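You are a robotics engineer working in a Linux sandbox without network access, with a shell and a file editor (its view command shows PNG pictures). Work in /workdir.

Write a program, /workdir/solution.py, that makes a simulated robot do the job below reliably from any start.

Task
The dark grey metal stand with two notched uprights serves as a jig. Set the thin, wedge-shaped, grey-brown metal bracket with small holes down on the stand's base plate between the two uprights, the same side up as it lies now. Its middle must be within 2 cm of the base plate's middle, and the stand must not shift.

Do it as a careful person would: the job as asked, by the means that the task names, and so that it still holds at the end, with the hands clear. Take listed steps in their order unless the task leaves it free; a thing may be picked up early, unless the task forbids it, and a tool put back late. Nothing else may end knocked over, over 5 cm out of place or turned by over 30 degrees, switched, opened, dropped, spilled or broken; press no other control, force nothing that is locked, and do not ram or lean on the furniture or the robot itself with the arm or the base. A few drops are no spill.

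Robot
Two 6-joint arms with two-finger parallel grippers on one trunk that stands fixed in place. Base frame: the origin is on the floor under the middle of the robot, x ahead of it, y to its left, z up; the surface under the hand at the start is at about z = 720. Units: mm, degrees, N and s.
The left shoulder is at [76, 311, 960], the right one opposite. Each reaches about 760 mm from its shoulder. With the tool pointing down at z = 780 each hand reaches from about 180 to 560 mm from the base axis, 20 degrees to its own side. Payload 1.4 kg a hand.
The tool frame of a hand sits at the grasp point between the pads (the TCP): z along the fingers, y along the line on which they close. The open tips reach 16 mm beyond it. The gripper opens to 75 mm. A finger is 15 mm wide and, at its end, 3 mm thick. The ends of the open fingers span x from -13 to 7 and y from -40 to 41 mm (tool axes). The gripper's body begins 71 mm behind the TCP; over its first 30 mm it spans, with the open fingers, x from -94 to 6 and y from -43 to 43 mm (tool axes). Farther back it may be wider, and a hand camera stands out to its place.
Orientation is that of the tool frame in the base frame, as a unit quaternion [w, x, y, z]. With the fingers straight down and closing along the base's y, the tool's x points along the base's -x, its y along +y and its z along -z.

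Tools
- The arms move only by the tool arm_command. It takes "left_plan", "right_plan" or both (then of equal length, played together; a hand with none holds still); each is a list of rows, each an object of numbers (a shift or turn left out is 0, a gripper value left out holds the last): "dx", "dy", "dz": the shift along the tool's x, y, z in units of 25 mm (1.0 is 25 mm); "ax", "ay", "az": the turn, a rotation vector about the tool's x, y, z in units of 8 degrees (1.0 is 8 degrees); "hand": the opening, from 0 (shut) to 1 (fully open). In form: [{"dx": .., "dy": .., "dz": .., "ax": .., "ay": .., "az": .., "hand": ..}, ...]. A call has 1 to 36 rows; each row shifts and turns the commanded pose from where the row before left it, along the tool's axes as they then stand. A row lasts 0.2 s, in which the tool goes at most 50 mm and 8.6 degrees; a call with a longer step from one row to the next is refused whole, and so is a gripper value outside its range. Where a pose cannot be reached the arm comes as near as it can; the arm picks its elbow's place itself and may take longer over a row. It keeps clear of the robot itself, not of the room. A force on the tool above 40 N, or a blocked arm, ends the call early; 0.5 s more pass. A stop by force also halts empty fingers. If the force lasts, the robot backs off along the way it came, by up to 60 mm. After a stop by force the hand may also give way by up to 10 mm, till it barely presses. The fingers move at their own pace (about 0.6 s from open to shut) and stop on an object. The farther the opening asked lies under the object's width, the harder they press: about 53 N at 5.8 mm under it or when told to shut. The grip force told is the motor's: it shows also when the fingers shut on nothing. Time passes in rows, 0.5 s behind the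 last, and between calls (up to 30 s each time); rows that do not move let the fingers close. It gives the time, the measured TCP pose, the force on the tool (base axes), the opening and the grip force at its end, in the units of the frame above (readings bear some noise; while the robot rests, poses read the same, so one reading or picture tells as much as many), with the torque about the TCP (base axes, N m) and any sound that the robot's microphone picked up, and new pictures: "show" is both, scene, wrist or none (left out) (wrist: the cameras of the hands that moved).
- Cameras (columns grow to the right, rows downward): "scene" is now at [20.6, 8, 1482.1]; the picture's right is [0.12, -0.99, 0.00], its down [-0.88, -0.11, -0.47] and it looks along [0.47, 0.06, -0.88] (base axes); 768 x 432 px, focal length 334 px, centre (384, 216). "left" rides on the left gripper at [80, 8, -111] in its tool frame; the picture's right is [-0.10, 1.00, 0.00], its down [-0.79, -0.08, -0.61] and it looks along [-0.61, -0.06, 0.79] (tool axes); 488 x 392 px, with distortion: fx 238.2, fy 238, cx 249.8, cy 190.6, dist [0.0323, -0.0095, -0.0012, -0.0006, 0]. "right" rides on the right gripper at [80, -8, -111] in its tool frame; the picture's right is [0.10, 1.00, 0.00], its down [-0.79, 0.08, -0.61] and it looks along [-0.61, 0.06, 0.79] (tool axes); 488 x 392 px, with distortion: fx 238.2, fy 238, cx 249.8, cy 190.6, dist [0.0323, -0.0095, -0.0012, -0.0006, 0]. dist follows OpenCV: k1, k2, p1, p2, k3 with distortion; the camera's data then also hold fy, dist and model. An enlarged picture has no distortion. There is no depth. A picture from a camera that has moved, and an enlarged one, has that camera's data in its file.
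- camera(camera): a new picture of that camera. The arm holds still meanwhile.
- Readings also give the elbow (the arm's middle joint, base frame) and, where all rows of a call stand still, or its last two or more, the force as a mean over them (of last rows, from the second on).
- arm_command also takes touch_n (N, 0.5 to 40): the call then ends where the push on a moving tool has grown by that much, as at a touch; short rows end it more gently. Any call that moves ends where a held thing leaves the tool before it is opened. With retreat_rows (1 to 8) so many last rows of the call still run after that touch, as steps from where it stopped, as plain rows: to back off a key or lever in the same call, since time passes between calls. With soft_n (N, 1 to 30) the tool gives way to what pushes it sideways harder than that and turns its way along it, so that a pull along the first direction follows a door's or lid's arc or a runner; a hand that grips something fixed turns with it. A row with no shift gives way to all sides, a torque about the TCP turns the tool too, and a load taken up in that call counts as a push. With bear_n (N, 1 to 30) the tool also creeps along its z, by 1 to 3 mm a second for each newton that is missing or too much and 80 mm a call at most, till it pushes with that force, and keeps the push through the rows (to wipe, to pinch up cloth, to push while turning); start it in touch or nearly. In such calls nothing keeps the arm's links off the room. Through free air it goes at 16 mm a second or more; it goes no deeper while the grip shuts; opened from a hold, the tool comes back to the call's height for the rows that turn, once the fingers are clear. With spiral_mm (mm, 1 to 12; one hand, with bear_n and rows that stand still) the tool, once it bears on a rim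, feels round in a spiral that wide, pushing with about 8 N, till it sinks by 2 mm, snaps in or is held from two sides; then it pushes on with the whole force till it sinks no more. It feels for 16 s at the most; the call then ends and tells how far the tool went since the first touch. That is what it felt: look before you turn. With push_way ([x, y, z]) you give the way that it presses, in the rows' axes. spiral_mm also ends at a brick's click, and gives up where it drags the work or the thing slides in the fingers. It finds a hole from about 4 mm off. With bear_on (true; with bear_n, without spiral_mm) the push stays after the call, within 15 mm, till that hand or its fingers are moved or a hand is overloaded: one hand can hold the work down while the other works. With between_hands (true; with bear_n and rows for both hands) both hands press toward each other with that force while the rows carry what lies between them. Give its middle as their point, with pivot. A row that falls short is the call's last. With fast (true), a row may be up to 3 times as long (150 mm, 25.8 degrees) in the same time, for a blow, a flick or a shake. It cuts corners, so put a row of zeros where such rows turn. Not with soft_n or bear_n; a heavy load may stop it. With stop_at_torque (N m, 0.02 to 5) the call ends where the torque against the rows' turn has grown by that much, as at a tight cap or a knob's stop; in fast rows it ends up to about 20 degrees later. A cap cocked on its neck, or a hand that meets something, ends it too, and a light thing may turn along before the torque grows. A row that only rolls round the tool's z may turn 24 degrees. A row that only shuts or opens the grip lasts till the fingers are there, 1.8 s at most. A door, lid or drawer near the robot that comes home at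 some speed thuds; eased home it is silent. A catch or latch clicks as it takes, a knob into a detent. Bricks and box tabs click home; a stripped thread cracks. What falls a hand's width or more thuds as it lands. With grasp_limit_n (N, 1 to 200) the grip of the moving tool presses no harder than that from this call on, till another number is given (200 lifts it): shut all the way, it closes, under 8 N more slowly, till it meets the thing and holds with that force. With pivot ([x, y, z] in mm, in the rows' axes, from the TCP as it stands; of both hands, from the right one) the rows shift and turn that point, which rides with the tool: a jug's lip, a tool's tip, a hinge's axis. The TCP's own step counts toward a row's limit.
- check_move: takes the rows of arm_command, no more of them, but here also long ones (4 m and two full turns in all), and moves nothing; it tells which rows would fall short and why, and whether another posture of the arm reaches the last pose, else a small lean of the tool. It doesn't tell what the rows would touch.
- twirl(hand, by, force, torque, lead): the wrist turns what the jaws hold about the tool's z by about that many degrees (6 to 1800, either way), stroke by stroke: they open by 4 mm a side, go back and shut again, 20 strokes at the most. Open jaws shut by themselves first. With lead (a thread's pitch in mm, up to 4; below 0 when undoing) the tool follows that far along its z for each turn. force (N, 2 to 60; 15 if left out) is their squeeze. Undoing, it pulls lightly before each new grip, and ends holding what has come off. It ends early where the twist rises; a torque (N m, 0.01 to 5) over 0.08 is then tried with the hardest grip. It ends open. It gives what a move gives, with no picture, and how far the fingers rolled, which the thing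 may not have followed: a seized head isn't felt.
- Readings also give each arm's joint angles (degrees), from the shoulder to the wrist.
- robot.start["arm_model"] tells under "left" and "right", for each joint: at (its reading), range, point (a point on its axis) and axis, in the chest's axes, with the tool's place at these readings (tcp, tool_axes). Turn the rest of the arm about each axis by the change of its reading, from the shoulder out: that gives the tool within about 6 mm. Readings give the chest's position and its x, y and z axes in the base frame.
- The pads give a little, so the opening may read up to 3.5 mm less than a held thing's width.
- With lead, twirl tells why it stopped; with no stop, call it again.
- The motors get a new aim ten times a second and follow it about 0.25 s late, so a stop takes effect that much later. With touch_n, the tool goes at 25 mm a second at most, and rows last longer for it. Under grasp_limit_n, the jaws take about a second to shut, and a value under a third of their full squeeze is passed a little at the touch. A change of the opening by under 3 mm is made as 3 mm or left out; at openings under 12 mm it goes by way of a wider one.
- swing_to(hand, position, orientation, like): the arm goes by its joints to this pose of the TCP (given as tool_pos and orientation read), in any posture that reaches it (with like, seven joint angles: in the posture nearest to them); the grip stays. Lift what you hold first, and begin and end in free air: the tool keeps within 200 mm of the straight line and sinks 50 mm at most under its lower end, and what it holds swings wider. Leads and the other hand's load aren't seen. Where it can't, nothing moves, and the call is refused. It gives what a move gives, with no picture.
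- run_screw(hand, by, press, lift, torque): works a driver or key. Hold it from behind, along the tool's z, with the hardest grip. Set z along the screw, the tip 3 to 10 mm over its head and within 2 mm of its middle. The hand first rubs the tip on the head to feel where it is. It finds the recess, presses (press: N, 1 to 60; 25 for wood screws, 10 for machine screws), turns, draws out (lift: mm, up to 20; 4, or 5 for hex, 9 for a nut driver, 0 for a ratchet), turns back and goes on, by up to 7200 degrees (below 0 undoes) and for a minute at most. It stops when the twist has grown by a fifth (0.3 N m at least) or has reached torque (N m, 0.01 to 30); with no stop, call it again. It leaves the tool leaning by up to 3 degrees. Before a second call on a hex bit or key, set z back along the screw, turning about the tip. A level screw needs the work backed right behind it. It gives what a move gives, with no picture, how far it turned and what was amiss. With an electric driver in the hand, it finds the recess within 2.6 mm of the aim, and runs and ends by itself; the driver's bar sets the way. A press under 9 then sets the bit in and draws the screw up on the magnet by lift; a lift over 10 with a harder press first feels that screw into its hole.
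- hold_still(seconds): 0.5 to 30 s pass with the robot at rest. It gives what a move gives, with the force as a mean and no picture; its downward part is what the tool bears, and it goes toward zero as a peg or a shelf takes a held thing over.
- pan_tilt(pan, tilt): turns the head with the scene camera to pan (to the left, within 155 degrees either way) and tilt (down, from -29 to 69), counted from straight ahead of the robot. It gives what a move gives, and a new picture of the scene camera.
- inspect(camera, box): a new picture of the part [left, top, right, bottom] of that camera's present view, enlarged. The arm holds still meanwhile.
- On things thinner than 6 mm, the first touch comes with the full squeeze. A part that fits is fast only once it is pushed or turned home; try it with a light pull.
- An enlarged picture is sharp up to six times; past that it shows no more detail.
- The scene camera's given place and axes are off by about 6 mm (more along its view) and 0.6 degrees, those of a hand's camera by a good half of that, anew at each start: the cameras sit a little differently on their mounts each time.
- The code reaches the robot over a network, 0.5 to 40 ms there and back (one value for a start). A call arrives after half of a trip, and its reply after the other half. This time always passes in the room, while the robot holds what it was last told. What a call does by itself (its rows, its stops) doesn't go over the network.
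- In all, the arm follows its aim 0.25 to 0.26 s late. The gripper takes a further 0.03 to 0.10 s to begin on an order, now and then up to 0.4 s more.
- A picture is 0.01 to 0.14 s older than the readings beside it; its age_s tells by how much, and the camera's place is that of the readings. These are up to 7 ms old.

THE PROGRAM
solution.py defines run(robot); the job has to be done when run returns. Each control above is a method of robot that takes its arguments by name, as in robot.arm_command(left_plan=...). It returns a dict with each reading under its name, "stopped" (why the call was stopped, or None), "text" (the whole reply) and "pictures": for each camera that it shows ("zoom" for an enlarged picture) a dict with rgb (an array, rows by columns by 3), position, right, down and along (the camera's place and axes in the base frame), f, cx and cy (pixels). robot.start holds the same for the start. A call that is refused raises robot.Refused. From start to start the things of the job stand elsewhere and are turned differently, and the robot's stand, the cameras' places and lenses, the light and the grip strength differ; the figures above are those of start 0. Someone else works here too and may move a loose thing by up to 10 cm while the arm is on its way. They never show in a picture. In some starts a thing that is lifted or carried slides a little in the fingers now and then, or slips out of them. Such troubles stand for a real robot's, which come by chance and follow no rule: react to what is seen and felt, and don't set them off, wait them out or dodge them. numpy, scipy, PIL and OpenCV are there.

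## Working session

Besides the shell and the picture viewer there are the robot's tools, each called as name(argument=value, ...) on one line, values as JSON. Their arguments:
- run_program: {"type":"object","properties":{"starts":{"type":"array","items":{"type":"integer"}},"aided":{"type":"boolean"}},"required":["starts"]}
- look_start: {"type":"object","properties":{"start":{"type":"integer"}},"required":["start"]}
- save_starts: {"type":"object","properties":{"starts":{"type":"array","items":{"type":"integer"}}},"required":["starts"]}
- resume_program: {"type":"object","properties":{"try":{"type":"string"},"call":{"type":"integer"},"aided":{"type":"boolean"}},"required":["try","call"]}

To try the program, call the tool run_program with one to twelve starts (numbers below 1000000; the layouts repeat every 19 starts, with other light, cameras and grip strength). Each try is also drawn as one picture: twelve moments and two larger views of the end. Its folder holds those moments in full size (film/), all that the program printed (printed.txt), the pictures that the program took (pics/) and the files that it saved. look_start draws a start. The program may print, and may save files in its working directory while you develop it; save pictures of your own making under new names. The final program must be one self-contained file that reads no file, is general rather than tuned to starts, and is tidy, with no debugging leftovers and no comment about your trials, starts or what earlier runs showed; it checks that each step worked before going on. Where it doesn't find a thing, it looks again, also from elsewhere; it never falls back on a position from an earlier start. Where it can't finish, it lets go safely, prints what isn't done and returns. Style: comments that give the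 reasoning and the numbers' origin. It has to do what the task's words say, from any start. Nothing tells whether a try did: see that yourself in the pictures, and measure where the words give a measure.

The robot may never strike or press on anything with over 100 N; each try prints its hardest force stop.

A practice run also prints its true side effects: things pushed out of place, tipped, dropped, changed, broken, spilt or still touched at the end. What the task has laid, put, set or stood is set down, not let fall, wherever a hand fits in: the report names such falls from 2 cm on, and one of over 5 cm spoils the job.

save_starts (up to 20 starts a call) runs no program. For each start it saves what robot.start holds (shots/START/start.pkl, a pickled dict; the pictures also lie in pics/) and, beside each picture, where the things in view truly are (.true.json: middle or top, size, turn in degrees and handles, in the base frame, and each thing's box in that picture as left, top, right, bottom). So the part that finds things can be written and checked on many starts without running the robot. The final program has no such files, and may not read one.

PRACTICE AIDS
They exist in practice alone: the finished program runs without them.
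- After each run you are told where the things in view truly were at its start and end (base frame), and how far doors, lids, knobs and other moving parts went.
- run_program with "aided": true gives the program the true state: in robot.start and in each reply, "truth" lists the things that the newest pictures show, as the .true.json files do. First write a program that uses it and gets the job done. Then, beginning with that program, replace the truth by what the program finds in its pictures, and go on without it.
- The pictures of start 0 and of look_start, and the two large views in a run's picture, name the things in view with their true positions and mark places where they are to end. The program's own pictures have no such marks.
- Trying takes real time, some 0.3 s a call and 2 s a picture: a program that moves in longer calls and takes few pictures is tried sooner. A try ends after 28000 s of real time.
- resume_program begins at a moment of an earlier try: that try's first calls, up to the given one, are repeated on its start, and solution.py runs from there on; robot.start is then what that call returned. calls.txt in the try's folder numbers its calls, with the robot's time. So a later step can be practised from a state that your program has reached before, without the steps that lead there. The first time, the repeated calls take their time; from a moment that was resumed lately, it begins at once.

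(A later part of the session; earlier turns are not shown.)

View /workdir/v/m0.png

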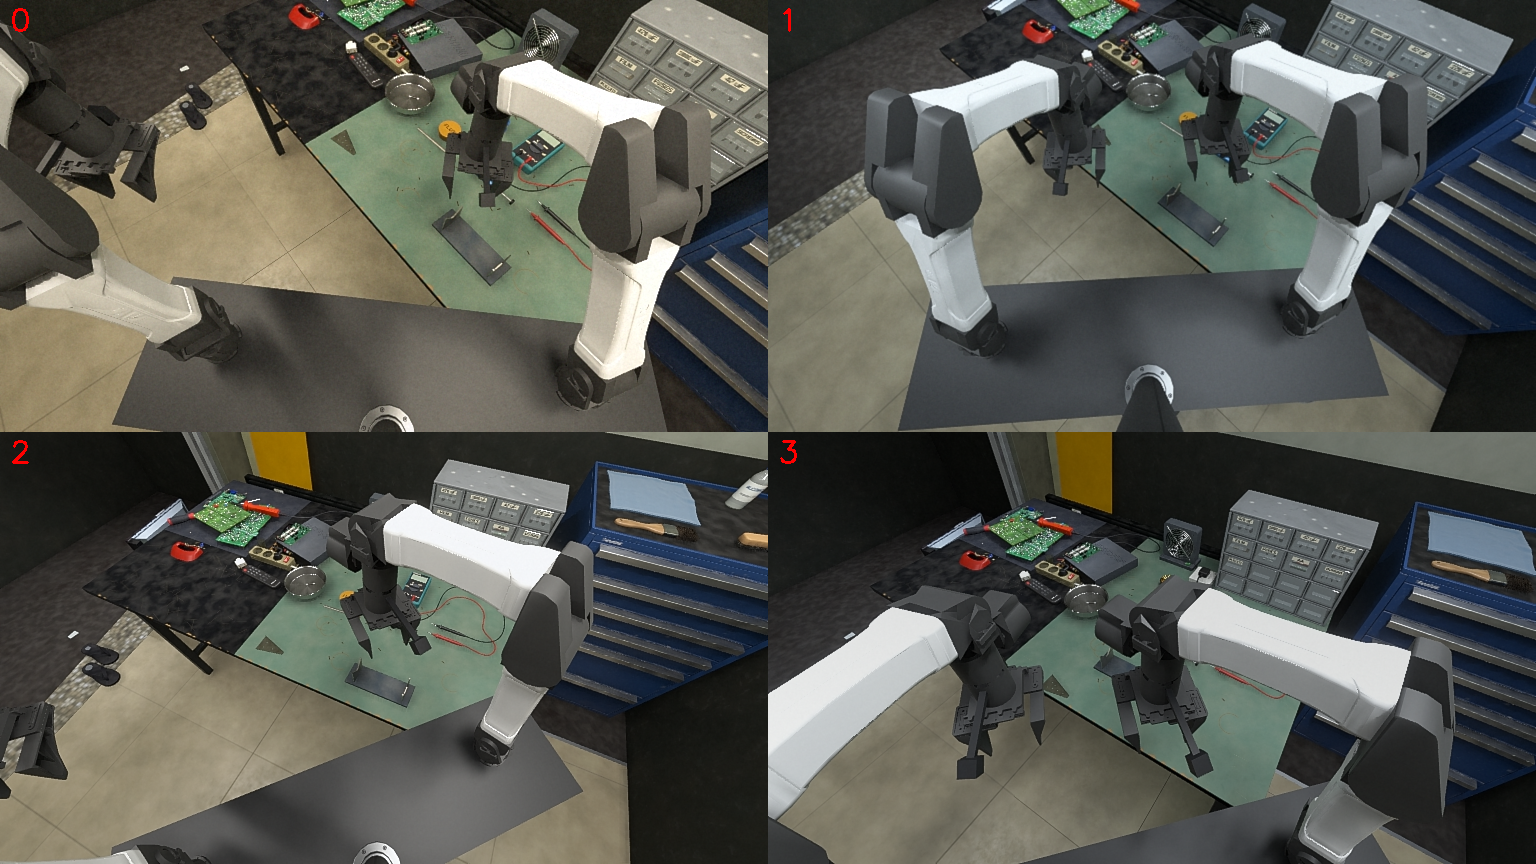

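View /workdir/v/m1.png

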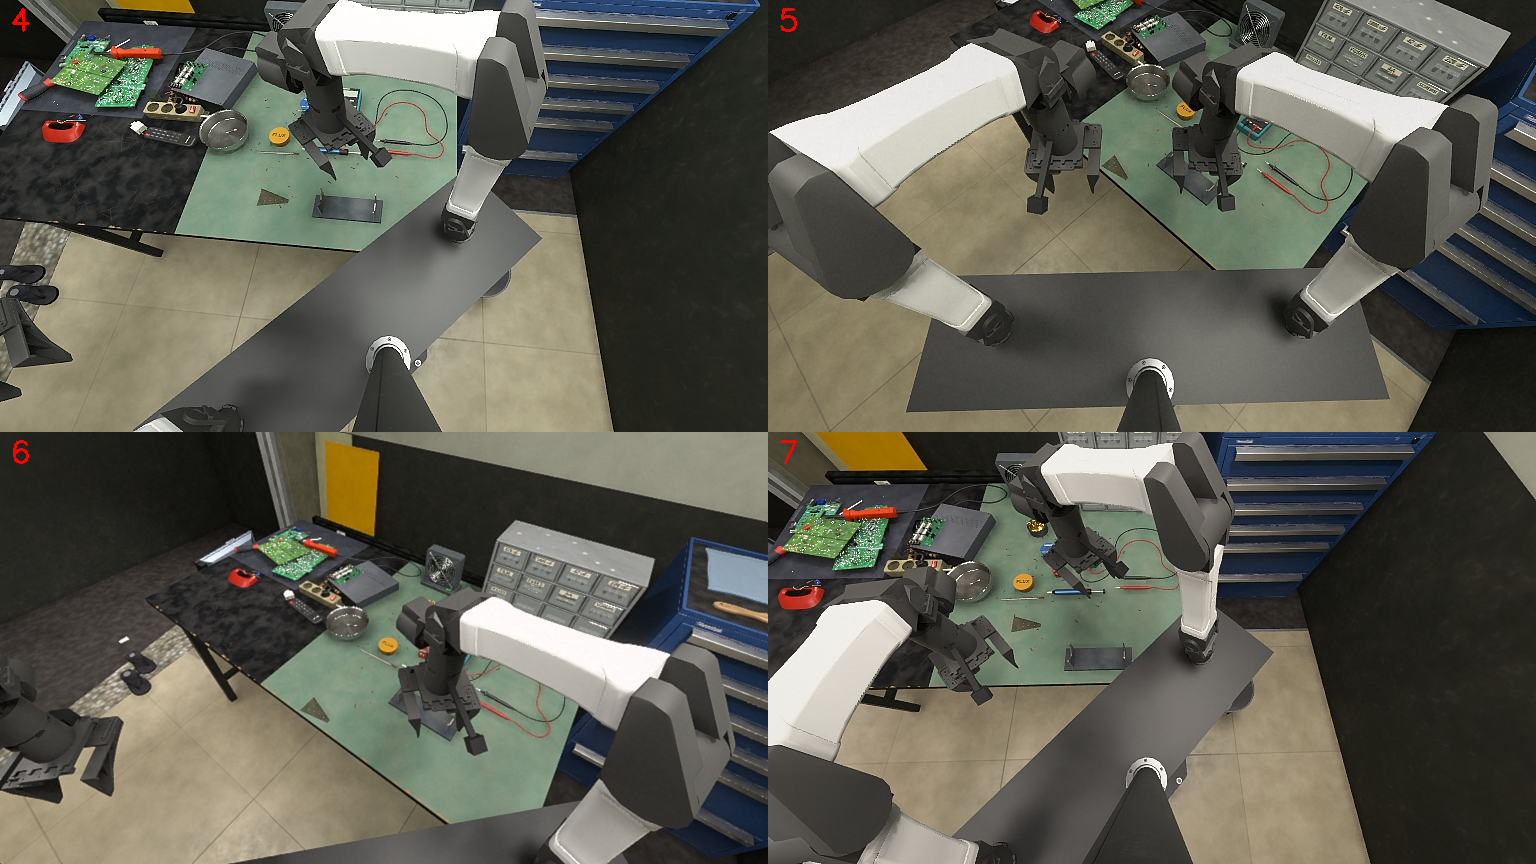

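View /workdir/v/m2.png

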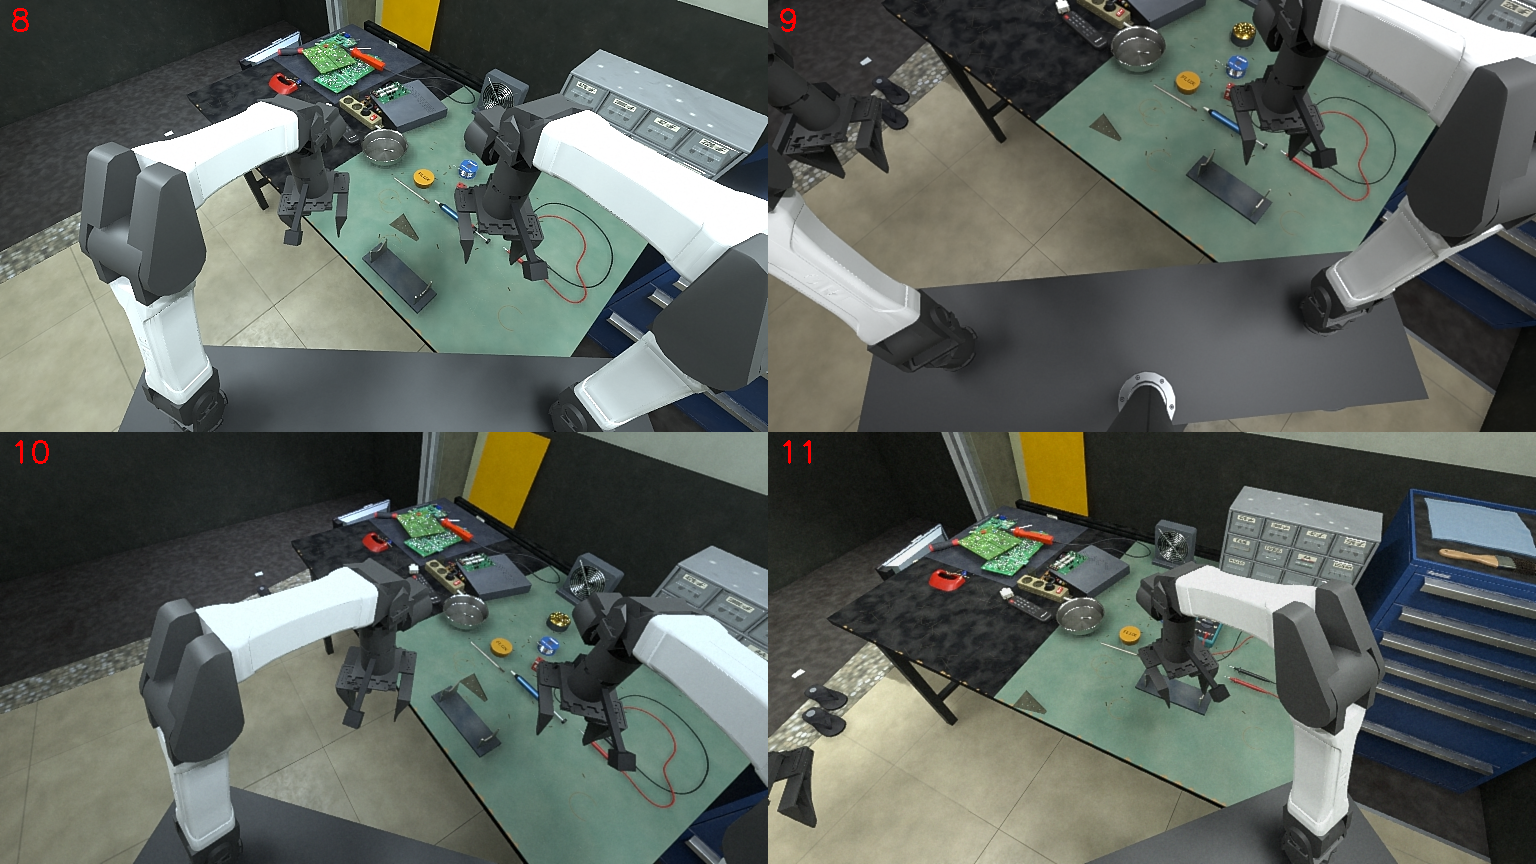

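View /workdir/v/m3.png

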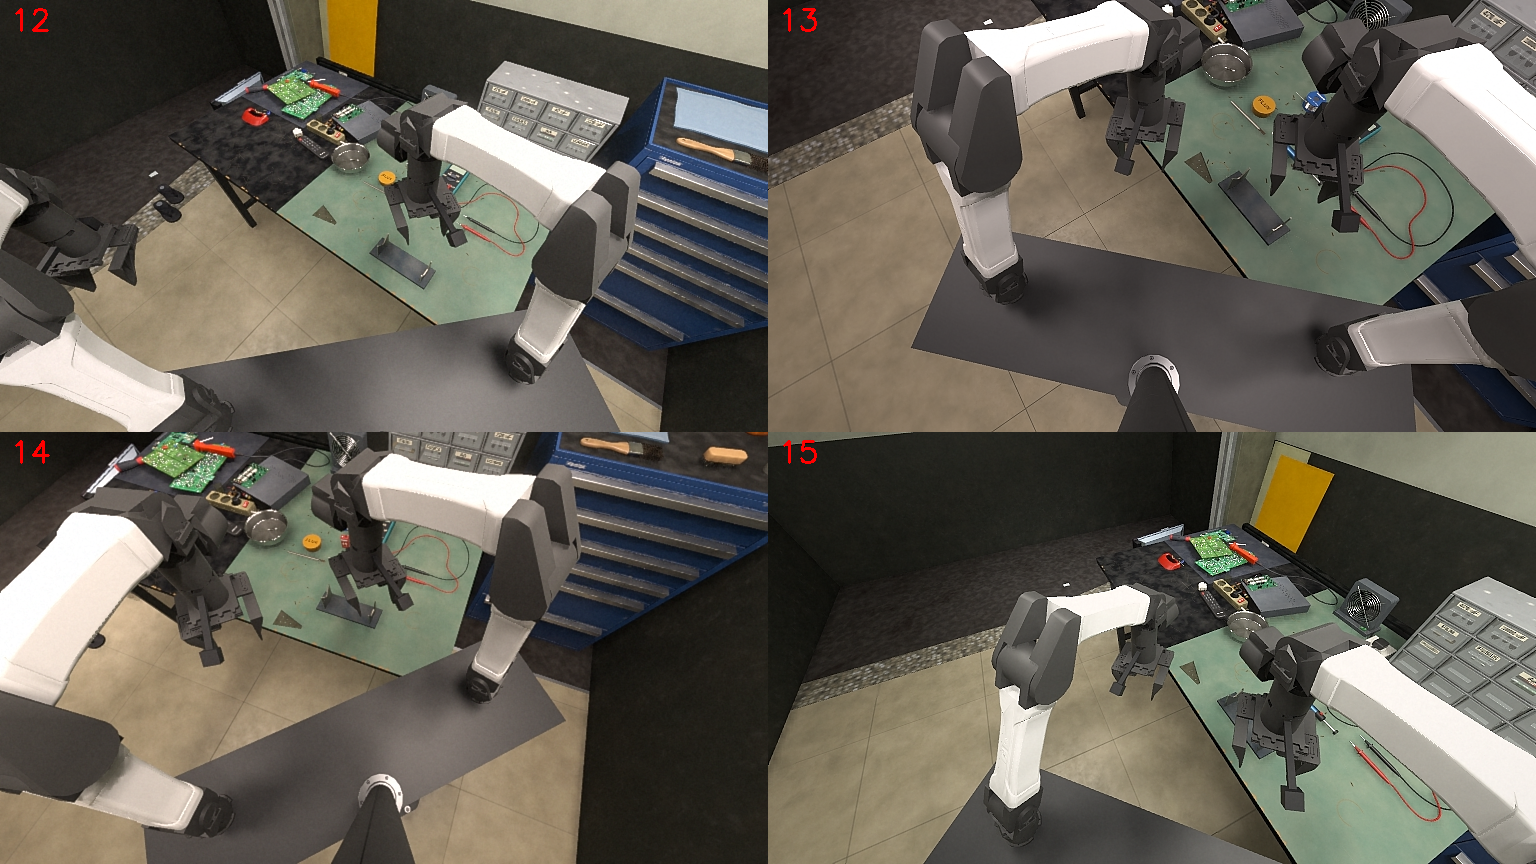

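```bash
cd /workdir; mkdir -p dev; cat > dev/lib.py <<'EOF'
import numpy as np, cv2, pickle, time
from scipy.spatial.transform import Rotation as Rot
np.set_printoptions(precision=2, suppress=True, linewidth=160)
def rv(v): return cv2.Rodrigues(np.asarray(v,float).reshape(3,1))[0]
def logr(R): return Rot.from_matrix(R).as_rotvec()
def q2R(q): return Rot.from_quat([q[1],q[2],q[3],q[0]]).as_matrix()
def R2q(R):
    x,y,z,w=Rot.from_matrix(R).as_quat(); return [float(w),float(x),float(y),float(z)]
DOWN=np.diag([-1.,1,-1])
def Rz(a): return rv([0,0,np.radians(a)])
def Ry(a): return rv([0,np.radians(a),0])
def Rx(a): return rv([np.radians(a),0,0])
class Kin:
    def __init__(s,start,h):
        m=start['arm_model'][h]; k=[0,1,3,4,5,6]
        c=np.array(start['chest position'])
        s.at=np.array(m['at'])[k]; s.rng=np.array(m['range'])[k]
        s.pt=np.array(m['point'])[k]+c; s.ax=np.array(m['axis'])[k]; s.ax/=np.linalg.norm(s.ax,axis=1)[:,None]
        s.tcp=np.array(m['tcp'])+c; s.R=Rot.from_matrix(np.array(m['tool_axes']).T).as_matrix()
    def fk(s,q,full=False):
        R=np.eye(3); t=np.zeros(3); P=[];A=[]
        for i in range(6):
            P.append(R@s.pt[i]+t); A.append(R@s.ax[i])
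            Q=rv(s.ax[i]*np.radians(q[i]-s.at[i]))
            t=t+R@(s.pt[i]-Q@s.pt[i]); R=R@Q
        if full: return R@s.tcp+t,R@s.R,np.array(P),np.array(A)
        return R@s.tcp+t,R@s.R
    def ik(s,p,R,q=None,n=60):
        q=np.array(s.at if q is None else q,float)
        for it in range(n):
            p0,R0,P,A=s.fk(q,True)
            e=np.r_[p-p0,200*logr(R@R0.T)]
            if np.linalg.norm(e)<0.05: break
            J=np.vstack([np.cross(A,p0-P).T,200*A.T])
            d=np.degrees(np.linalg.solve(J.T@J+25*np.eye(6),J.T@e))
            d*=min(1,20/np.abs(d).max())
            q=np.clip(q+d,s.rng[:,0],s.rng[:,1])
        return q,np.linalg.norm(e)
EOF
cat > dev/t1.py <<'EOF'
from lib import *
s=pickle.load(open('../shots/0/start.pkl','rb'))
K=Kin(s,'right')
p,R,P,A=K.fk(np.array([0,0,90,90,90,0]),True); print(p,R,P,A)
for tilt in [0,10,20,30,40,50,60]:
  out=[]
  for roll in [0,45,90,115]:
    best=0;q=np.array([0,30,83,66,90,0.])
    for r in range(350,800,5):
        R=Ry(-tilt)@DOWN@Rz(roll)
        q2,e=K.ik(np.array([60+r,-300,733.]),R,q)
        if e<1: best=r;q=q2
    out.append((best,q.round(0)))
  print(tilt,out)
import json
for i in range(19):
    T={}
    for c in ['scene','left','right']:
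        for t in json.load(open(f'../shots/{i}/pics/000_{c}.true.json'))['things']: T[t['name']]=t
    b=np.array(T['bent shield plate']['centre'][:2]);g=np.array(T['soldering iron rest']['centre'][:2])
    o=''
    for n,a in (('L',(60,300)),('R',(60,-300))):
        for x in (b,g):
            d=x-a; o+=f' {n} {np.hypot(*d):4.0f} az {np.degrees(np.arctan2(d[1],d[0])):4.0f} |'
    print(i,b,g,o)
EOF
cd dev; python3 t1.py
```

```text
[ 281.11 -299.91 1043.64] [[-1. -0. -0.]
 [-0.  1.  0.]
 [ 0.  0. -1.]] [[  60.1  -299.9   919.  ]
 [  80.09 -299.84  959.9 ]
 [  80.08 -299.87 1223.88]
 [ 325.13 -299.85 1283.91]
 [ 364.61 -299.87 1209.92]
 [ 325.12 -299.86 1174.61]] [[ 0.  0.  1.]
 [ 0.  1.  0.]
 [ 0.  1.  0.]
 [ 0.  1.  0.]
 [-1.  0.  0.]
 [-0.  0. -1.]]
0 [(490, array([-0., 83., 24., 72., 90., -0.])), (505, array([-3., 89., 14., 78., 90., 42.])), (535, array([-5., 89., 14., 78., 90., 85.])), (550, array([ -4.,  82.,  27.,  71.,  90., 111.]))]
10 [(535, array([-0., 88., 14., 68., 90., -0.])), (545, array([-3., 84., 22., 64., 89., 42.])), (575, array([-5., 85., 22., 63., 89., 85.])), (595, array([ -4.,  89.,  14.,  67.,  89., 111.]))]
20 [(575, array([-0., 83., 24., 53., 90., -0.])), (585, array([-3., 83., 27., 51., 89., 42.])), (615, array([-5., 86., 23., 51., 88., 86.])), (635, array([ -4.,  91.,  14.,  55.,  89., 111.]))]
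30 [(615, array([-0., 83., 27., 40., 90., -0.])), (630, array([-3., 91., 13., 46., 88., 42.])), (655, array([-4., 92., 14., 44., 88., 86.])), (670, array([ -4.,  91.,  18.,  41.,  88., 112.]))]
40 [(655, array([-0., 87., 24., 30., 90., -0.])), (665, array([-3., 90., 19., 31., 88., 43.])), (685, array([-4., 90., 24., 26., 87., 87.])), (700, array([ -4.,  93.,  20.,  27.,  87., 112.]))]
50 [(690, array([-0., 91., 20., 19., 90., -0.])), (695, array([-3., 90., 24., 15., 88., 43.])), (710, array([-4., 92., 27., 11., 87., 87.])), (720, array([ -4.,  93.,  27.,  10.,  87., 112.]))]
60 [(715, array([-0., 92., 26.,  2., 90.,  0.])), (720, array([-3., 94., 23.,  2., 87., 43.])), (730, array([-4., 98., 23., -0., 86., 88.])), (735, array([ -4.,  98.,  25.,  -3.,  87., 113.]))]
0 [626. 188.] [ 349. -160.]  L  577 az  -11 | L  543 az  -58 | R  747 az   41 | R  321 az   26 |
1 [657. 114.] [ 361. -144.]  L  625 az  -17 | L  536 az  -56 | R  727 az   35 | R  339 az   27 |
2 [595. 120.] [ 347. -156.]  L  564 az  -19 | L  539 az  -58 | R  680 az   38 | R  321 az   27 |
3 [596. 111.] [598. -93.]  L  568 az  -19 | L  666 az  -36 | R  675 az   37 | R  576 az   21 |
4 [490.  -5.] [ 321. -154.]  L  527 az  -35 | L  524 az  -60 | R  521 az   34 | R  299 az   29 |
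5 [513.  88.] [ 477. -125.]  L  500 az  -25 | L  595 az  -46 | R  596 az   41 | R  452 az   23 |
6 [523. 100.] [ 473. -196.]  L  504 az  -23 | L  645 az  -50 | R  612 az   41 | R  426 az   14 |
7 [536. -48.] [ 281. -127.]  L  590 az  -36 | L  481 az  -63 | R  539 az   28 | R  281 az   38 |
8 [518. -48.] [373. -23.]  L  575 az  -37 | L  450 az  -46 | R  523 az   29 | R  418 az   42 |
9 [571.  49.] [ 373. -226.]  L  569 az  -26 | L  612 az  -59 | R  619 az   34 | R  322 az   13 |
10 [ 602. -110.] [495. -85.]  L  680 az  -37 | L  581 az  -42 | R  574 az   19 | R  485 az   26 |
11 [589. 105.] [ 503. -258.]  L  564 az  -20 | L  712 az  -52 | R  666 az   37 | R  445 az    5 |
12 [600.  97.] [ 388. -124.]  L  577 az  -21 | L  536 az  -52 | R  670 az   36 | R  372 az   28 |
13 [465. -30.] [ 381. -170.]  L  522 az  -39 | L  569 az  -56 | R  487 az   34 | R  346 az   22 |
14 [503.  66.] [ 464. -119.]  L  501 az  -28 | L  582 az  -46 | R  575 az   40 | R  443 az   24 |
15 [628.  93.] [501. -98.]  L  605 az  -20 | L  594 az  -42 | R  691 az   35 | R  485 az   25 |
16 [604. -10.] [ 522. -180.]  L  626 az  -30 | L  666 az  -46 | R  616 az   28 | R  477 az   15 |
17 [588. -59.] [ 453. -179.]  L  638 az  -34 | L  620 az  -51 | R  580 az   25 | R  411 az   17 |
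18 [600.  72.] [ 533. -130.]  L  586 az  -23 | L  639 az  -42 | R  656 az   35 | R  503 az   20 |
```

```bash
cd /workdir; cat > dev/mv.py <<'EOF'
class Arm:
    def __init__(s,robot,h):
        s.r=robot; s.h=h; s.last=robot.start; s.K=Kin(robot.start,h)
        s.p,s.R=s.pose()
    def pose(s): return np.array(s.last[s.h+'_tool_pos'],float),q2R(s.last[s.h+'_orientation'])
    def go(s,p,R=None,hand=None,step=40,turn=7,still=0,**kw):
        R=s.R if R is None else R; p=np.array(p,float)
        w=logr(s.R.T@R); n=int(max(1,np.ceil(np.linalg.norm(p-s.p)/step),np.ceil(np.degrees(np.linalg.norm(w))/turn)))
        rows=[];Rc=s.R
        for i in range(n):
            d=Rc.T@(p-s.p)/n/25; a=np.degrees(w)/n/8
            row=dict(zip(['dx','dy','dz','ax','ay','az'],map(float,np.r_[d,a])))
            if hand is not None: row['hand']=hand
            rows.append(row); Rc=Rc@rv(w/n)
        rows+=[{'dx':0.}]*still
        s.last=s.r.arm_command(**{s.h+'_plan':rows},**kw)
        s.p,s.R=p,R
        m,Rm=s.pose()
        print(s.h,'cmd',p,'err',m-p,np.degrees(logr(Rm@R.T)),'F',s.last[s.h+'_contact_force'],'w',s.last[s.h+'_width'],'q',s.last[s.h+'_joint angles'],s.last['stopped'])
        return s.last
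def truth(r,n):
    for t in r.get('truth',[]):
        if t['name']==n: return t
def proj(P,pic):
    d=np.atleast_2d(P)-pic['position']; z=d@pic['along']
    return np.c_[d@pic['right']/z*pic['f']+pic['cx'],d@pic['down']/z*pic['f']+pic['cy']]
def zoom_at(robot,cam,pic,P,half):
    u,v=proj(P,pic)[0]; H,W=pic['rgb'].shape[:2]
    u=np.clip(u,half,W-half);v=np.clip(v,half,H-half)
    return robot.inspect(camera=cam,box=[int(u-half),int(v-half),int(u+half),int(v+half)])
EOF
cat > dev/e1.py <<'EOF'
def run(robot):
    print(type(robot.start['truth']), robot.start['truth'][:2] if isinstance(robot.start['truth'],list) else robot.start['truth'])
    A=Arm(robot,'right')
    b=np.array([490,-5,722.]); g=np.array([321,-154,730.])
    r=robot.pan_tilt(pan=-10,tilt=60); print(r['text'])
    pic=r['pictures']['scene']
    z=zoom_at(robot,'scene',pic,b,35); print(z['text']); print({k:v if k!='rgb' else v.shape for k,v in z['pictures']['zoom'].items()})
    z=zoom_at(robot,'scene',pic,g,55)
    R=Rz(45)@Ry(-10)@DOWN
    A.go(b+[0,0,120],R)
    A.go(b+[0,0,120],R)
    r=A.go(b+[0,0,60],R,show='both'); print(r['text'])
    z=zoom_at(robot,'right',r['pictures']['right'],b,80); print({k:v if k!='rgb' else v.shape for k,v in z['pictures']['zoom'].items()})
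    z=zoom_at(robot,'right',r['pictures']['right'],A.pose()[0],110)
    z=zoom_at(robot,'scene',r['pictures']['scene'],A.pose()[0]+[0,0,50],60)
    r=A.go(b+[0,0,60],R,hand=0,still=4,show='wrist')
    z=zoom_at(robot,'right',r['pictures']['right'],A.pose()[0],80)
    A.go(b+[0,0,120],R,hand=1)
    r=A.go(g+[0,0,130],Rz(45)@DOWN,show='both')
    r=A.go(g+[0,0,130],Rz(-45)@DOWN,show='both')
    r=A.go(g+[-60,60,100],Rz(-45)@DOWN,show='both')
    z=zoom_at(robot,'right',r['pictures']['right'],g,150)
EOF
cat dev/lib.py dev/mv.py dev/e1.py > solution.py
```

```text
(no output)
```

run_program(starts=[4], aided=true)

```text
start 4: the program ran to its end; ended at 14 s after 16 calls; force stops 0; side effects: none; picture: runs/002_start4/film.png
truly, at the start (base frame, mm): bent shield plate middle [490.0, -5.0, 722.0], turned -135.0 degrees; soldering iron rest middle [321.0, -154.0, 753.0], turned -45.0 degrees; solder sucker plunger middle [447.0, -295.0, 730.0], slid to -0.0 (shut 0.0, open 36.0); red meter probe middle [387.0, -378.0, 727.0], turned -135.0 degrees; blue solder sucker middle [524.0, -218.0, 730.0], turned -135.0 degrees; black meter probe middle [415.0, -406.0, 727.0], turned -135.0 degrees; block battery middle [608.0, -240.0, 744.0], turned -125.0 degrees; red test lead middle [438.0, -472.0, 725.0]; small flux brush middle [619.0, -97.0, 724.0], turned -133.0 degrees
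truly, at the end (base frame, mm): bent shield plate middle [490.0, -5.0, 722.0], turned -135.0 degrees; soldering iron rest middle [321.0, -154.0, 753.0], turned -45.0 degrees; solder sucker release button middle [483.0, -259.0, 743.0], slid to -0.0 (shut 0.0, open 3.0); blue solder sucker middle [524.0, -218.0, 730.0], turned -135.0 degrees; red meter probe middle [387.0, -378.0, 727.0], turned -135.0 degrees; black meter probe middle [415.0, -406.0, 727.0], turned -135.0 degrees; small flux brush middle [619.0, -97.0, 724.0], turned -133.0 degrees; block battery middle [608.0, -240.0, 744.0], turned -125.0 degrees; flux tin lid middle [658.0, -134.0, 739.0], turned -135.0 degrees; tin of flux paste middle [658.0, -134.0, 730.0], turned -135.0 degrees; red test lead middle [438.0, -472.0, 725.0]
truly, parts that move: solder sucker plunger slides from 0 (shut) to 36 (open) mm: -0 at the start, -0 to -0 on the way, -0 at the end; red strip switch turns from -12 (shut) to 12 (open) degrees: -12 at the start, -12 to -12 on the way, -12 at the end; multimeter dial turns from 0 (shut) to 180 (open) degrees: 0 at the start, 0 to 0 on the way, 0 at the end; solder sucker release button slides from 0 (shut) to 3 (open) mm: -0 at the start, -0 to -0 on the way, -0 at the end
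ead pan, tilt: [-10.0, 59.9]
6.17 times; it has an f, cx and cy of its own
{'position': array([  22.6,  -12.1, 1484.6]), 'right': array([-0.17, -0.98,  0.  ]), 'down': array([-0.85,  0.15, -0.5 ]), 'along': array([ 0.49, -0.09, -0.87]), 'f': 1720.3, 'cx': 556.8, 'cy': 246.9, 'age_s': 0.041, 'rgb': (432, 768, 3)}
right cmd [490.  -5. 842.] err [-1.3 -1.4 10.3] [ 0.02 -0.9  -0.79] F [-2.1, -2.3, 0.9] w 75.0 q [34.8, 73.1, 0.0, 16.9, 79.3, 88.8, -9.3] None
right cmd [490.  -5. 842.] err [ 0.  -0.4 12.2] [ 0.35 -1.38 -0.8 ] F [-0.3, 0.2, 2.3] w 75.0 q [34.8, 73.1, 0.0, 16.4, 79.3, 88.8, -9.3] None
right cmd [490.  -5. 782.] err [-3.9 -4.   0.2] [-0.47  0.27 -0.68] F [-5.4, -3.9, 0.7] w 75.0 q [34.7, 70.3, 0.0, 38.6, 61.7, 88.7, -9.5] None
time: 5.2
left_tool_pos: [288.4, 422.2, 993.9]
left_orientation: [-0.002, -0.001, 1.0, 0.004]
left_contact_force: [0.8, -0.3, 0.1]
left_ft_torque: [0.01, -0.03, -0.02]
left_width: 75.0
left_grip_force: 0.0
left_joint angles: [-23.9, 5.8, 0.0, 95.4, 78.8, 90.5, -23.8]
left_elbow: [101.9, 319.0, 1223.2]
right_tool_pos: [486.1, -9.0, 782.2]
right_orientation: [0.077, -0.376, 0.923, 0.03]
right_contact_force: [-5.4, -3.9, 0.7]
right_ft_torque: [-0.01, -0.01, -0.02]
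right_width: 75.0
right_grip_force: 0.2
right_joint angles: [34.7, 70.3, 0.0, 38.6, 61.7, 88.7, -9.5]
right_elbow: [281.0, -146.9, 1048.9]
right joints allow a turn about the tool's z of: [130.0, -110.0]
chest position: [-0.1, 0.1, 960.1]
chest axes: [[1.0, 0.0, 0.0], [0.0, 1.0, 0.0], [0.0, 0.0, 1.0]]
head pan, tilt: [-10.0, 59.9]
{'position': array([421.8, -82.8, 878.2]), 'right': array([-0.76,  0.65, -0.02]), 'down': array([0.43, 0.53, 0.73]), 'along': array([ 0.48,  0.55, -0.68]), 'f': 588.7, 'cx': 240.9, 'cy': 338.7, 'age_s': 0.034, 'rgb': (392, 488, 3)}
right cmd [490.  -5. 782.] err [-3.9 -3.6 -0.2] [-0.25  0.36 -0.77] F [-1.0, -0.7, -0.6] w 0.0 q [34.6, 70.3, 0.0, 38.7, 61.6, 88.4, -9.5] None
right cmd [490.  -5. 842.] err [ 0.  -0.4  9. ] [ 0.52 -0.94 -0.65] F [-3.1, -2.2, 1.9] w 75.0 q [34.7, 73.5, 0.0, 16.3, 79.2, 88.5, -9.5] None
right cmd [ 321. -154.  860.] err [-5.9  2.4  1.2] [ 0.19  0.45 -0.59] F [4.3, 3.7, 0.6] w 75.0 q [31.9, 20.1, 0.0, 108.7, 51.5, 89.6, -12.6] None
right cmd [ 321. -154.  860.] err [-5.7  1.2  0.6] [-0.2   0.7  -0.03] F [1.3, 1.5, 0.1] w 75.0 q [22.0, 14.8, 0.0, 116.1, 49.9, 89.9, 67.0] None
right cmd [261. -94. 830.] err [-2.9 -0.2  3.8] [ 0.03  0.36 -0.39] F [2.6, 1.2, 0.8] w 75.0 q [37.1, 13.4, 0.0, 124.8, 42.0, 89.7, 82.6] None
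```

```bash
cd /workdir; ls runs/002_start4 runs/002_start4/*/; cat runs/002_start4/calls.txt | cut -c1-200; head -c 1500 runs/002_start4/printed.txt
```

```text
runs/002_start4:
calls.txt
film
film.png
pics
printed.txt
solution.py

runs/002_start4/film/:
00_0s.png
01_1s.png
02_1s.png
03_5s.png
04_5s.png
05_10s.png
06_10s.png
07_13s.png
08_13s.png
09_14s.png
10_14s.png
11_14s.png

runs/002_start4/pics/:
000_left.json
000_left.png
000_right.json
000_right.png
000_scene.json
000_scene.png
001_scene.json
001_scene.png
002_zoom.json
002_zoom.png
003_zoom.json
003_zoom.png
006_right.json
006_right.png
006_scene.json
006_scene.png
007_zoom.json
007_zoom.png
008_zoom.json
008_zoom.png
009_zoom.json
009_zoom.png
010_right.json
010_right.png
011_zoom.json
011_zoom.png
013_right.json
013_right.png
013_scene.json
013_scene.png
014_right.json
014_right.png
014_scene.json
014_scene.png
015_right.json
015_right.png
015_scene.json
015_scene.png
016_zoom.json
016_zoom.png
1 1.4 s pan_tilt
2 1.4 s inspect
3 1.4 s inspect
4 3.6 s arm_command
5 4.3 s arm_command
6 5.2 s arm_command
7 5.2 s inspect
8 5.2 s inspect
9 5.3 s inspect
10 7.2 s arm_command
11 7.2 s inspect
12 8.1 s arm_command
13 9.9 s arm_command
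14 13.1 s arm_command
15 14.2 s arm_command
16 14.2 s inspect
<class 'list'> [{'name': 'bent shield plate', 'centre': [490.0, -5.0, 722.0], 'size': [90.0, 56.0, 5.0], 'yaw': -135.0, 'tilt': 0, 'foot_top_z': [720.0, 725.0]}, {'name': 'soldering iron rest', 'centre': [321.0, -154.0, 753.0], 'size': [70.0, 200.0, 67.0], 'yaw': -45.0, 'tilt': 0, 'foot_top_z': [720.0, 787.0]}]
time: 1.4
left_tool_pos: [288.4, 422.2, 993.9]
left_orientation: [-0.002, -0.001, 1.0, 0.004]
left_contact_force: [-0.1, 0.5, -0.2]
left_ft_torque: [-0.02, -0.01, 0.0]
left_width: 75.0
left_grip_force: 0.0
left_joint angles: [-23.9, 5.8, 0.0, 95.4, 78.8, 90.5, -23.8]
left_elbow: [103.0, 319.1, 1223.1]
right_tool_pos: [284.5, -174.4, 993.7]
right_orientation: [-0.001, 0.002, 1.0, 0.003]
right_contact_force: [0.6, -0.2, -0.4]
right_ft_torque: [-0.04, 0.0, -0.02]
right_width: 75.0
right_grip_force: 0.1
right_joint angles: [24.9, 5.3, 0.0, 95.9, 78.8, 89.7, 25.1]
right_elbow: [100.0, -281.1, 1222.9]
chest position: [-0.1, 0.1, 960.1]
chest axes: [[1.0, 0.0, 0.0], [0.0, 1.0, 0.0], [0.0, 0.0, 1.0]]
head pan, tilt: [-10.0, 59.9]
6.17 times; it has an f, cx and cy of its own
{'position': array([  22.6,  -12.1, 1484.6]), 'right': array([-0.17, -0.98,  0.  ]), 'down': array([-0.85,  0.15, -0.5 ]), 'along': array([ 0.49, -0.09, -0.87]), 'f': 1720.3, 'cx': 556.8, 'cy': 246.9, 'age_s': 0.041, 'rgb': (432, 768, 3)}
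right cmd [490.  -5. 842.] err [-1.3 -1.4 10.3] [ 0.02 -0.9  -0.79] F [-2.1, -2.3, 0.9] w 75.0 q [34.8, 73.1, 0.0, 16.9, 79.3, 88.8, -9.3] None
right cmd [490.  -5. 842.]
```

View /workdir/runs/002_start4/film.png

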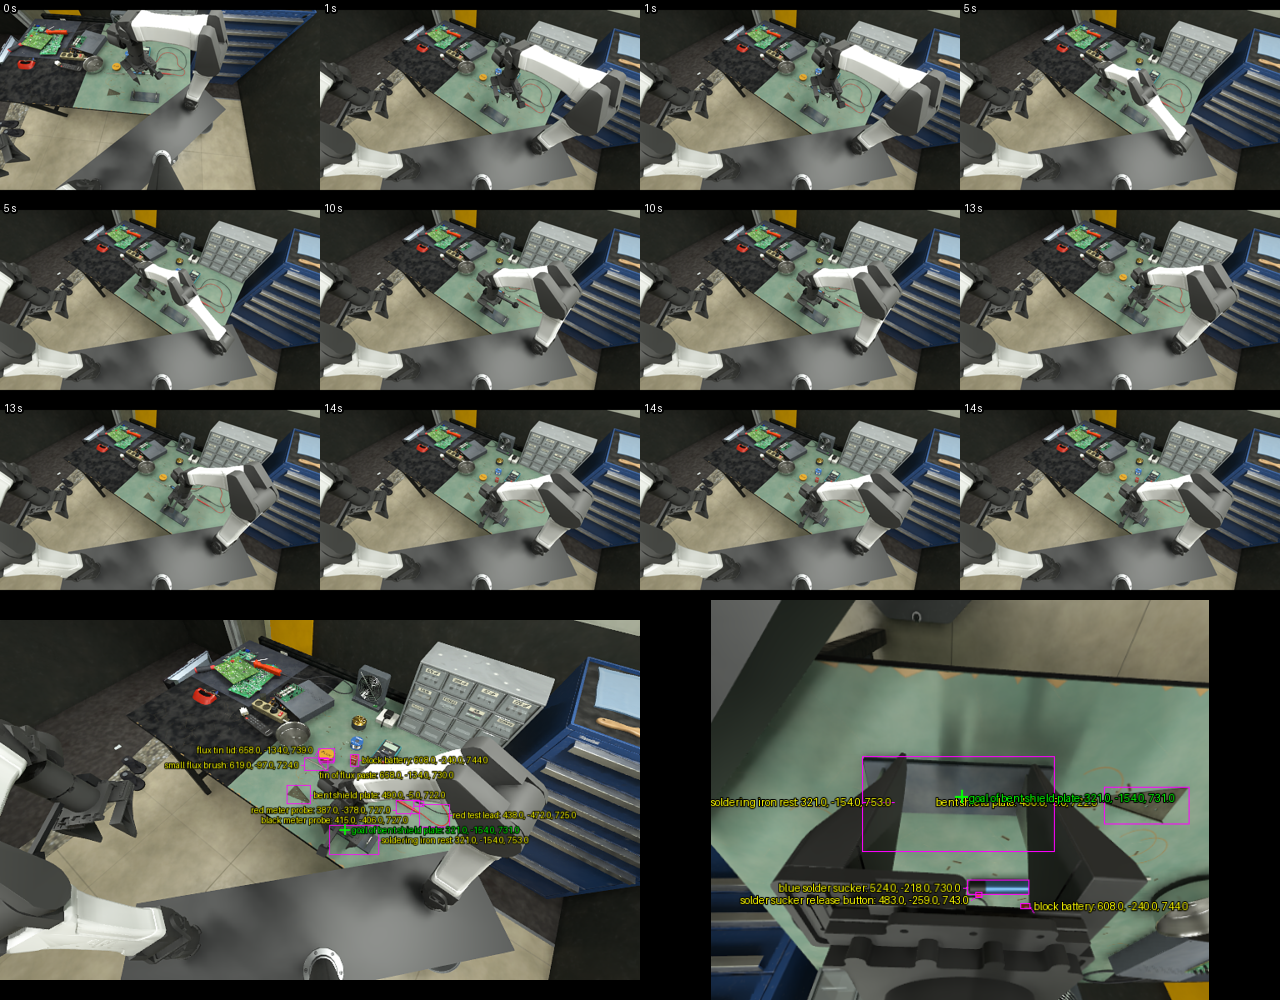

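```bash
cd /workdir; cat > dev/mont.py <<'EOF'
import sys,cv2,numpy as np
def mont(out,ims,cols,labels=None):
    H=max(i.shape[0] for i in ims);W=max(i.shape[1] for i in ims)
    rows=(len(ims)+cols-1)//cols
    M=np.zeros((rows*H,cols*W,3),np.uint8)
    for k,i in enumerate(ims):
        if i.ndim==2: i=cv2.cvtColor(i,cv2.COLOR_GRAY2BGR)
        y,x=k//cols*H,k%cols*W
        M[y:y+i.shape[0],x:x+i.shape[1]]=i
        if labels: cv2.putText(M,labels[k],(x+4,y+16),0,0.5,(0,255,255),1)
    cv2.imwrite(out,M)
if __name__=='__main__':
    fs=sys.argv[3:]
    mont(sys.argv[1],[cv2.imread(f) for f in fs],int(sys.argv[2]),[f.replace('runs/','').replace('/pics','').replace('.png','') for f in fs])
EOF
P=runs/002_start4/pics; python3 dev/mont.py v/a.png 2 $P/002_zoom.png $P/003_zoom.png $P/009_zoom.png $P/006_scene.png;  python3 dev/mont.py v/b.png 3 $P/006_right.png $P/007_zoom.png $P/008_zoom.png $P/010_right.png $P/011_zoom.png $P/013_right.png $P/014_right.png $P/015_right.png $P/016_zoom.png
```

```text
(no output)
```

View /workdir/v/a.png

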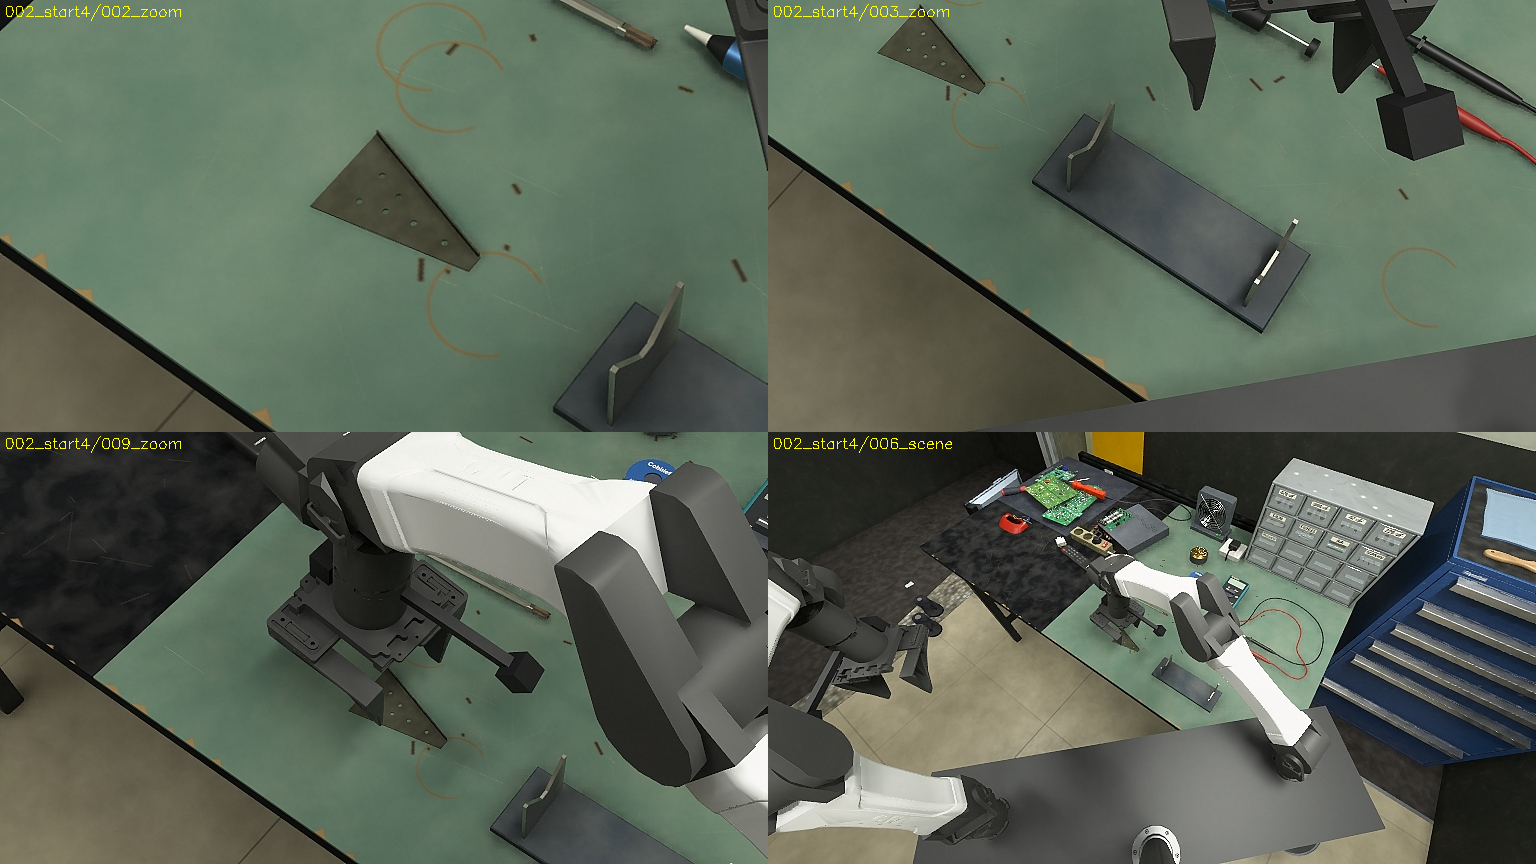

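View /workdir/v/b.png

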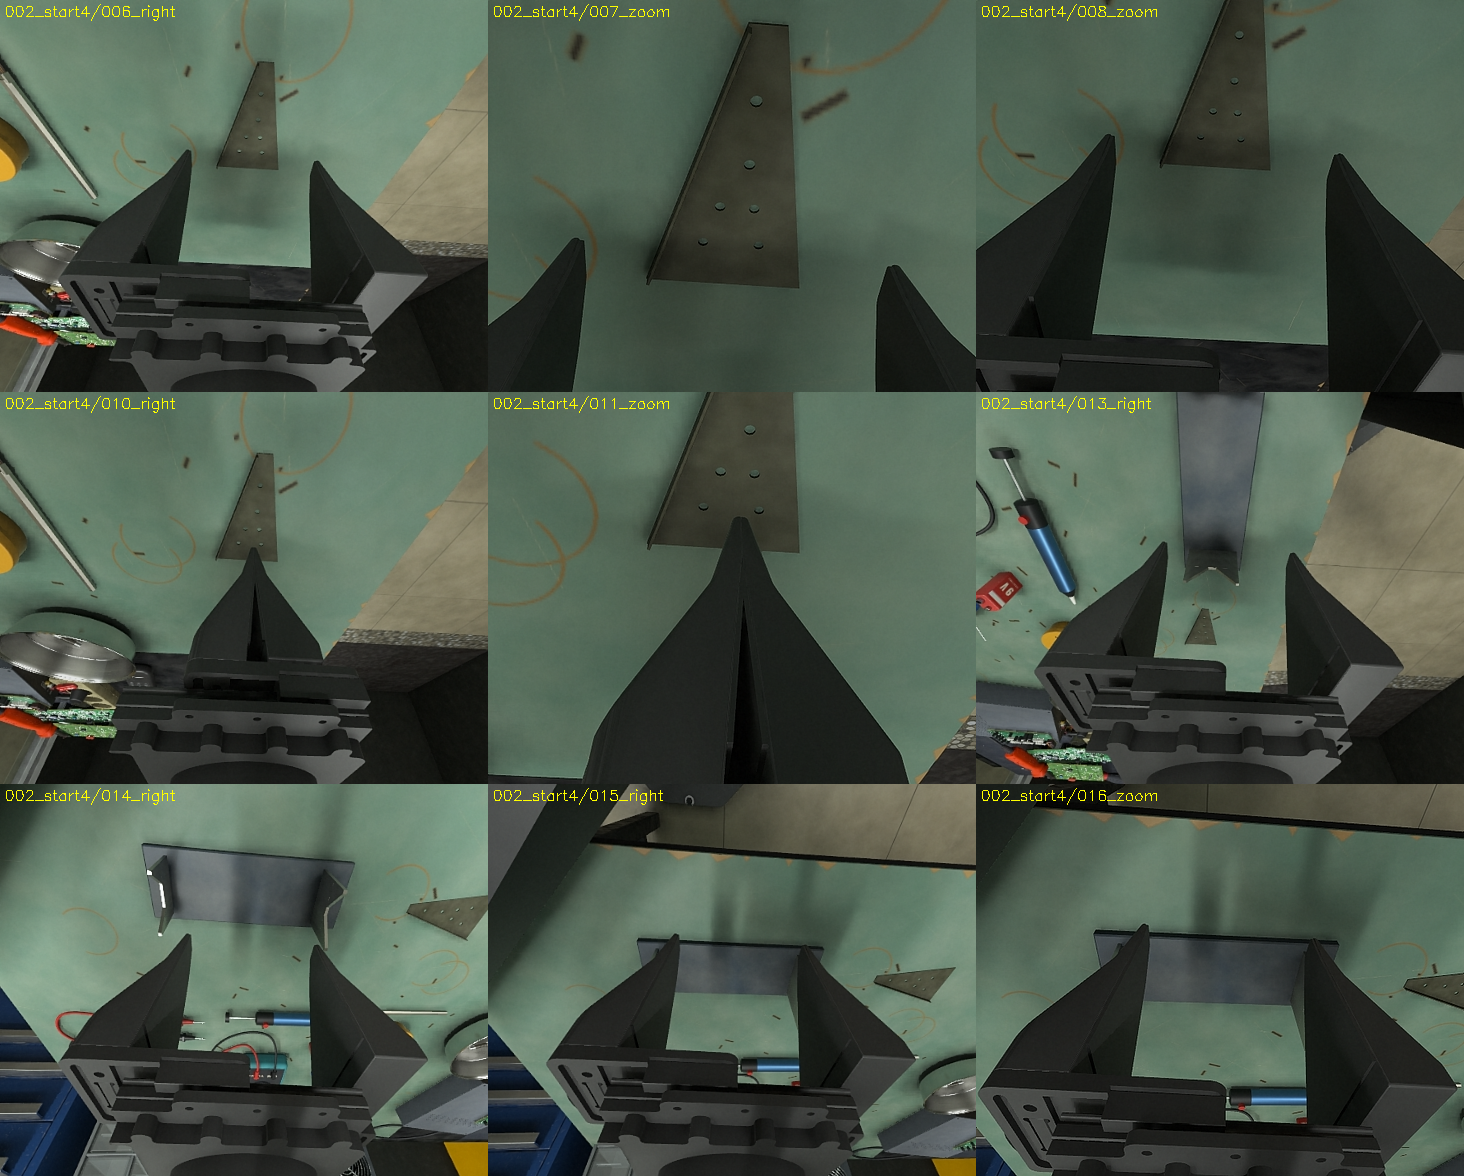

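```bash
cd /workdir; cat > dev/e2.py <<'EOF'
def run(robot):
    A=Arm(robot,'right'); L=Arm(robot,'left')
    b=np.array([490,-5,722.]); g=np.array([321,-154,730.])
    r=robot.pan_tilt(pan=-10,tilt=60)
    pic=r['pictures']['scene']
    z=zoom_at(robot,'scene',pic,g,35)
    # fingers of the right hand seen from the side by the left hand
    A.go([400,-40,850],DOWN)
    r=L.go([330,130,900],Rz(-70)@Ry(-20)@DOWN,show='both')
    z=zoom_at(robot,'left',r['pictures']['left'],A.pose()[0],60)
    A.go([400,-40,850],DOWN,hand=0,still=3)
    z=zoom_at(robot,'left',r['pictures']['left'],A.pose()[0],60)
    L.go([290,420,990],DOWN)
    for yaw,tl,off in [(30,25,[25,15,30]),(-45,0,[45,-45,35]),(100,0,[0,55,35])]:
        A.go(b+[-40,-40,120],Rz(yaw)@Ry(-tl)@DOWN,hand=1)
        r=A.go(b+np.array(off)*[.5,.5,1.3],Rz(yaw)@Ry(-max(tl,10))@DOWN,show='wrist')
        z=zoom_at(robot,'right',r['pictures']['right'],b,90)
        A.go(b+[-40,-40,120])
EOF
cat dev/lib.py dev/mv.py dev/e2.py > solution.py
```

```text
(no output)
```

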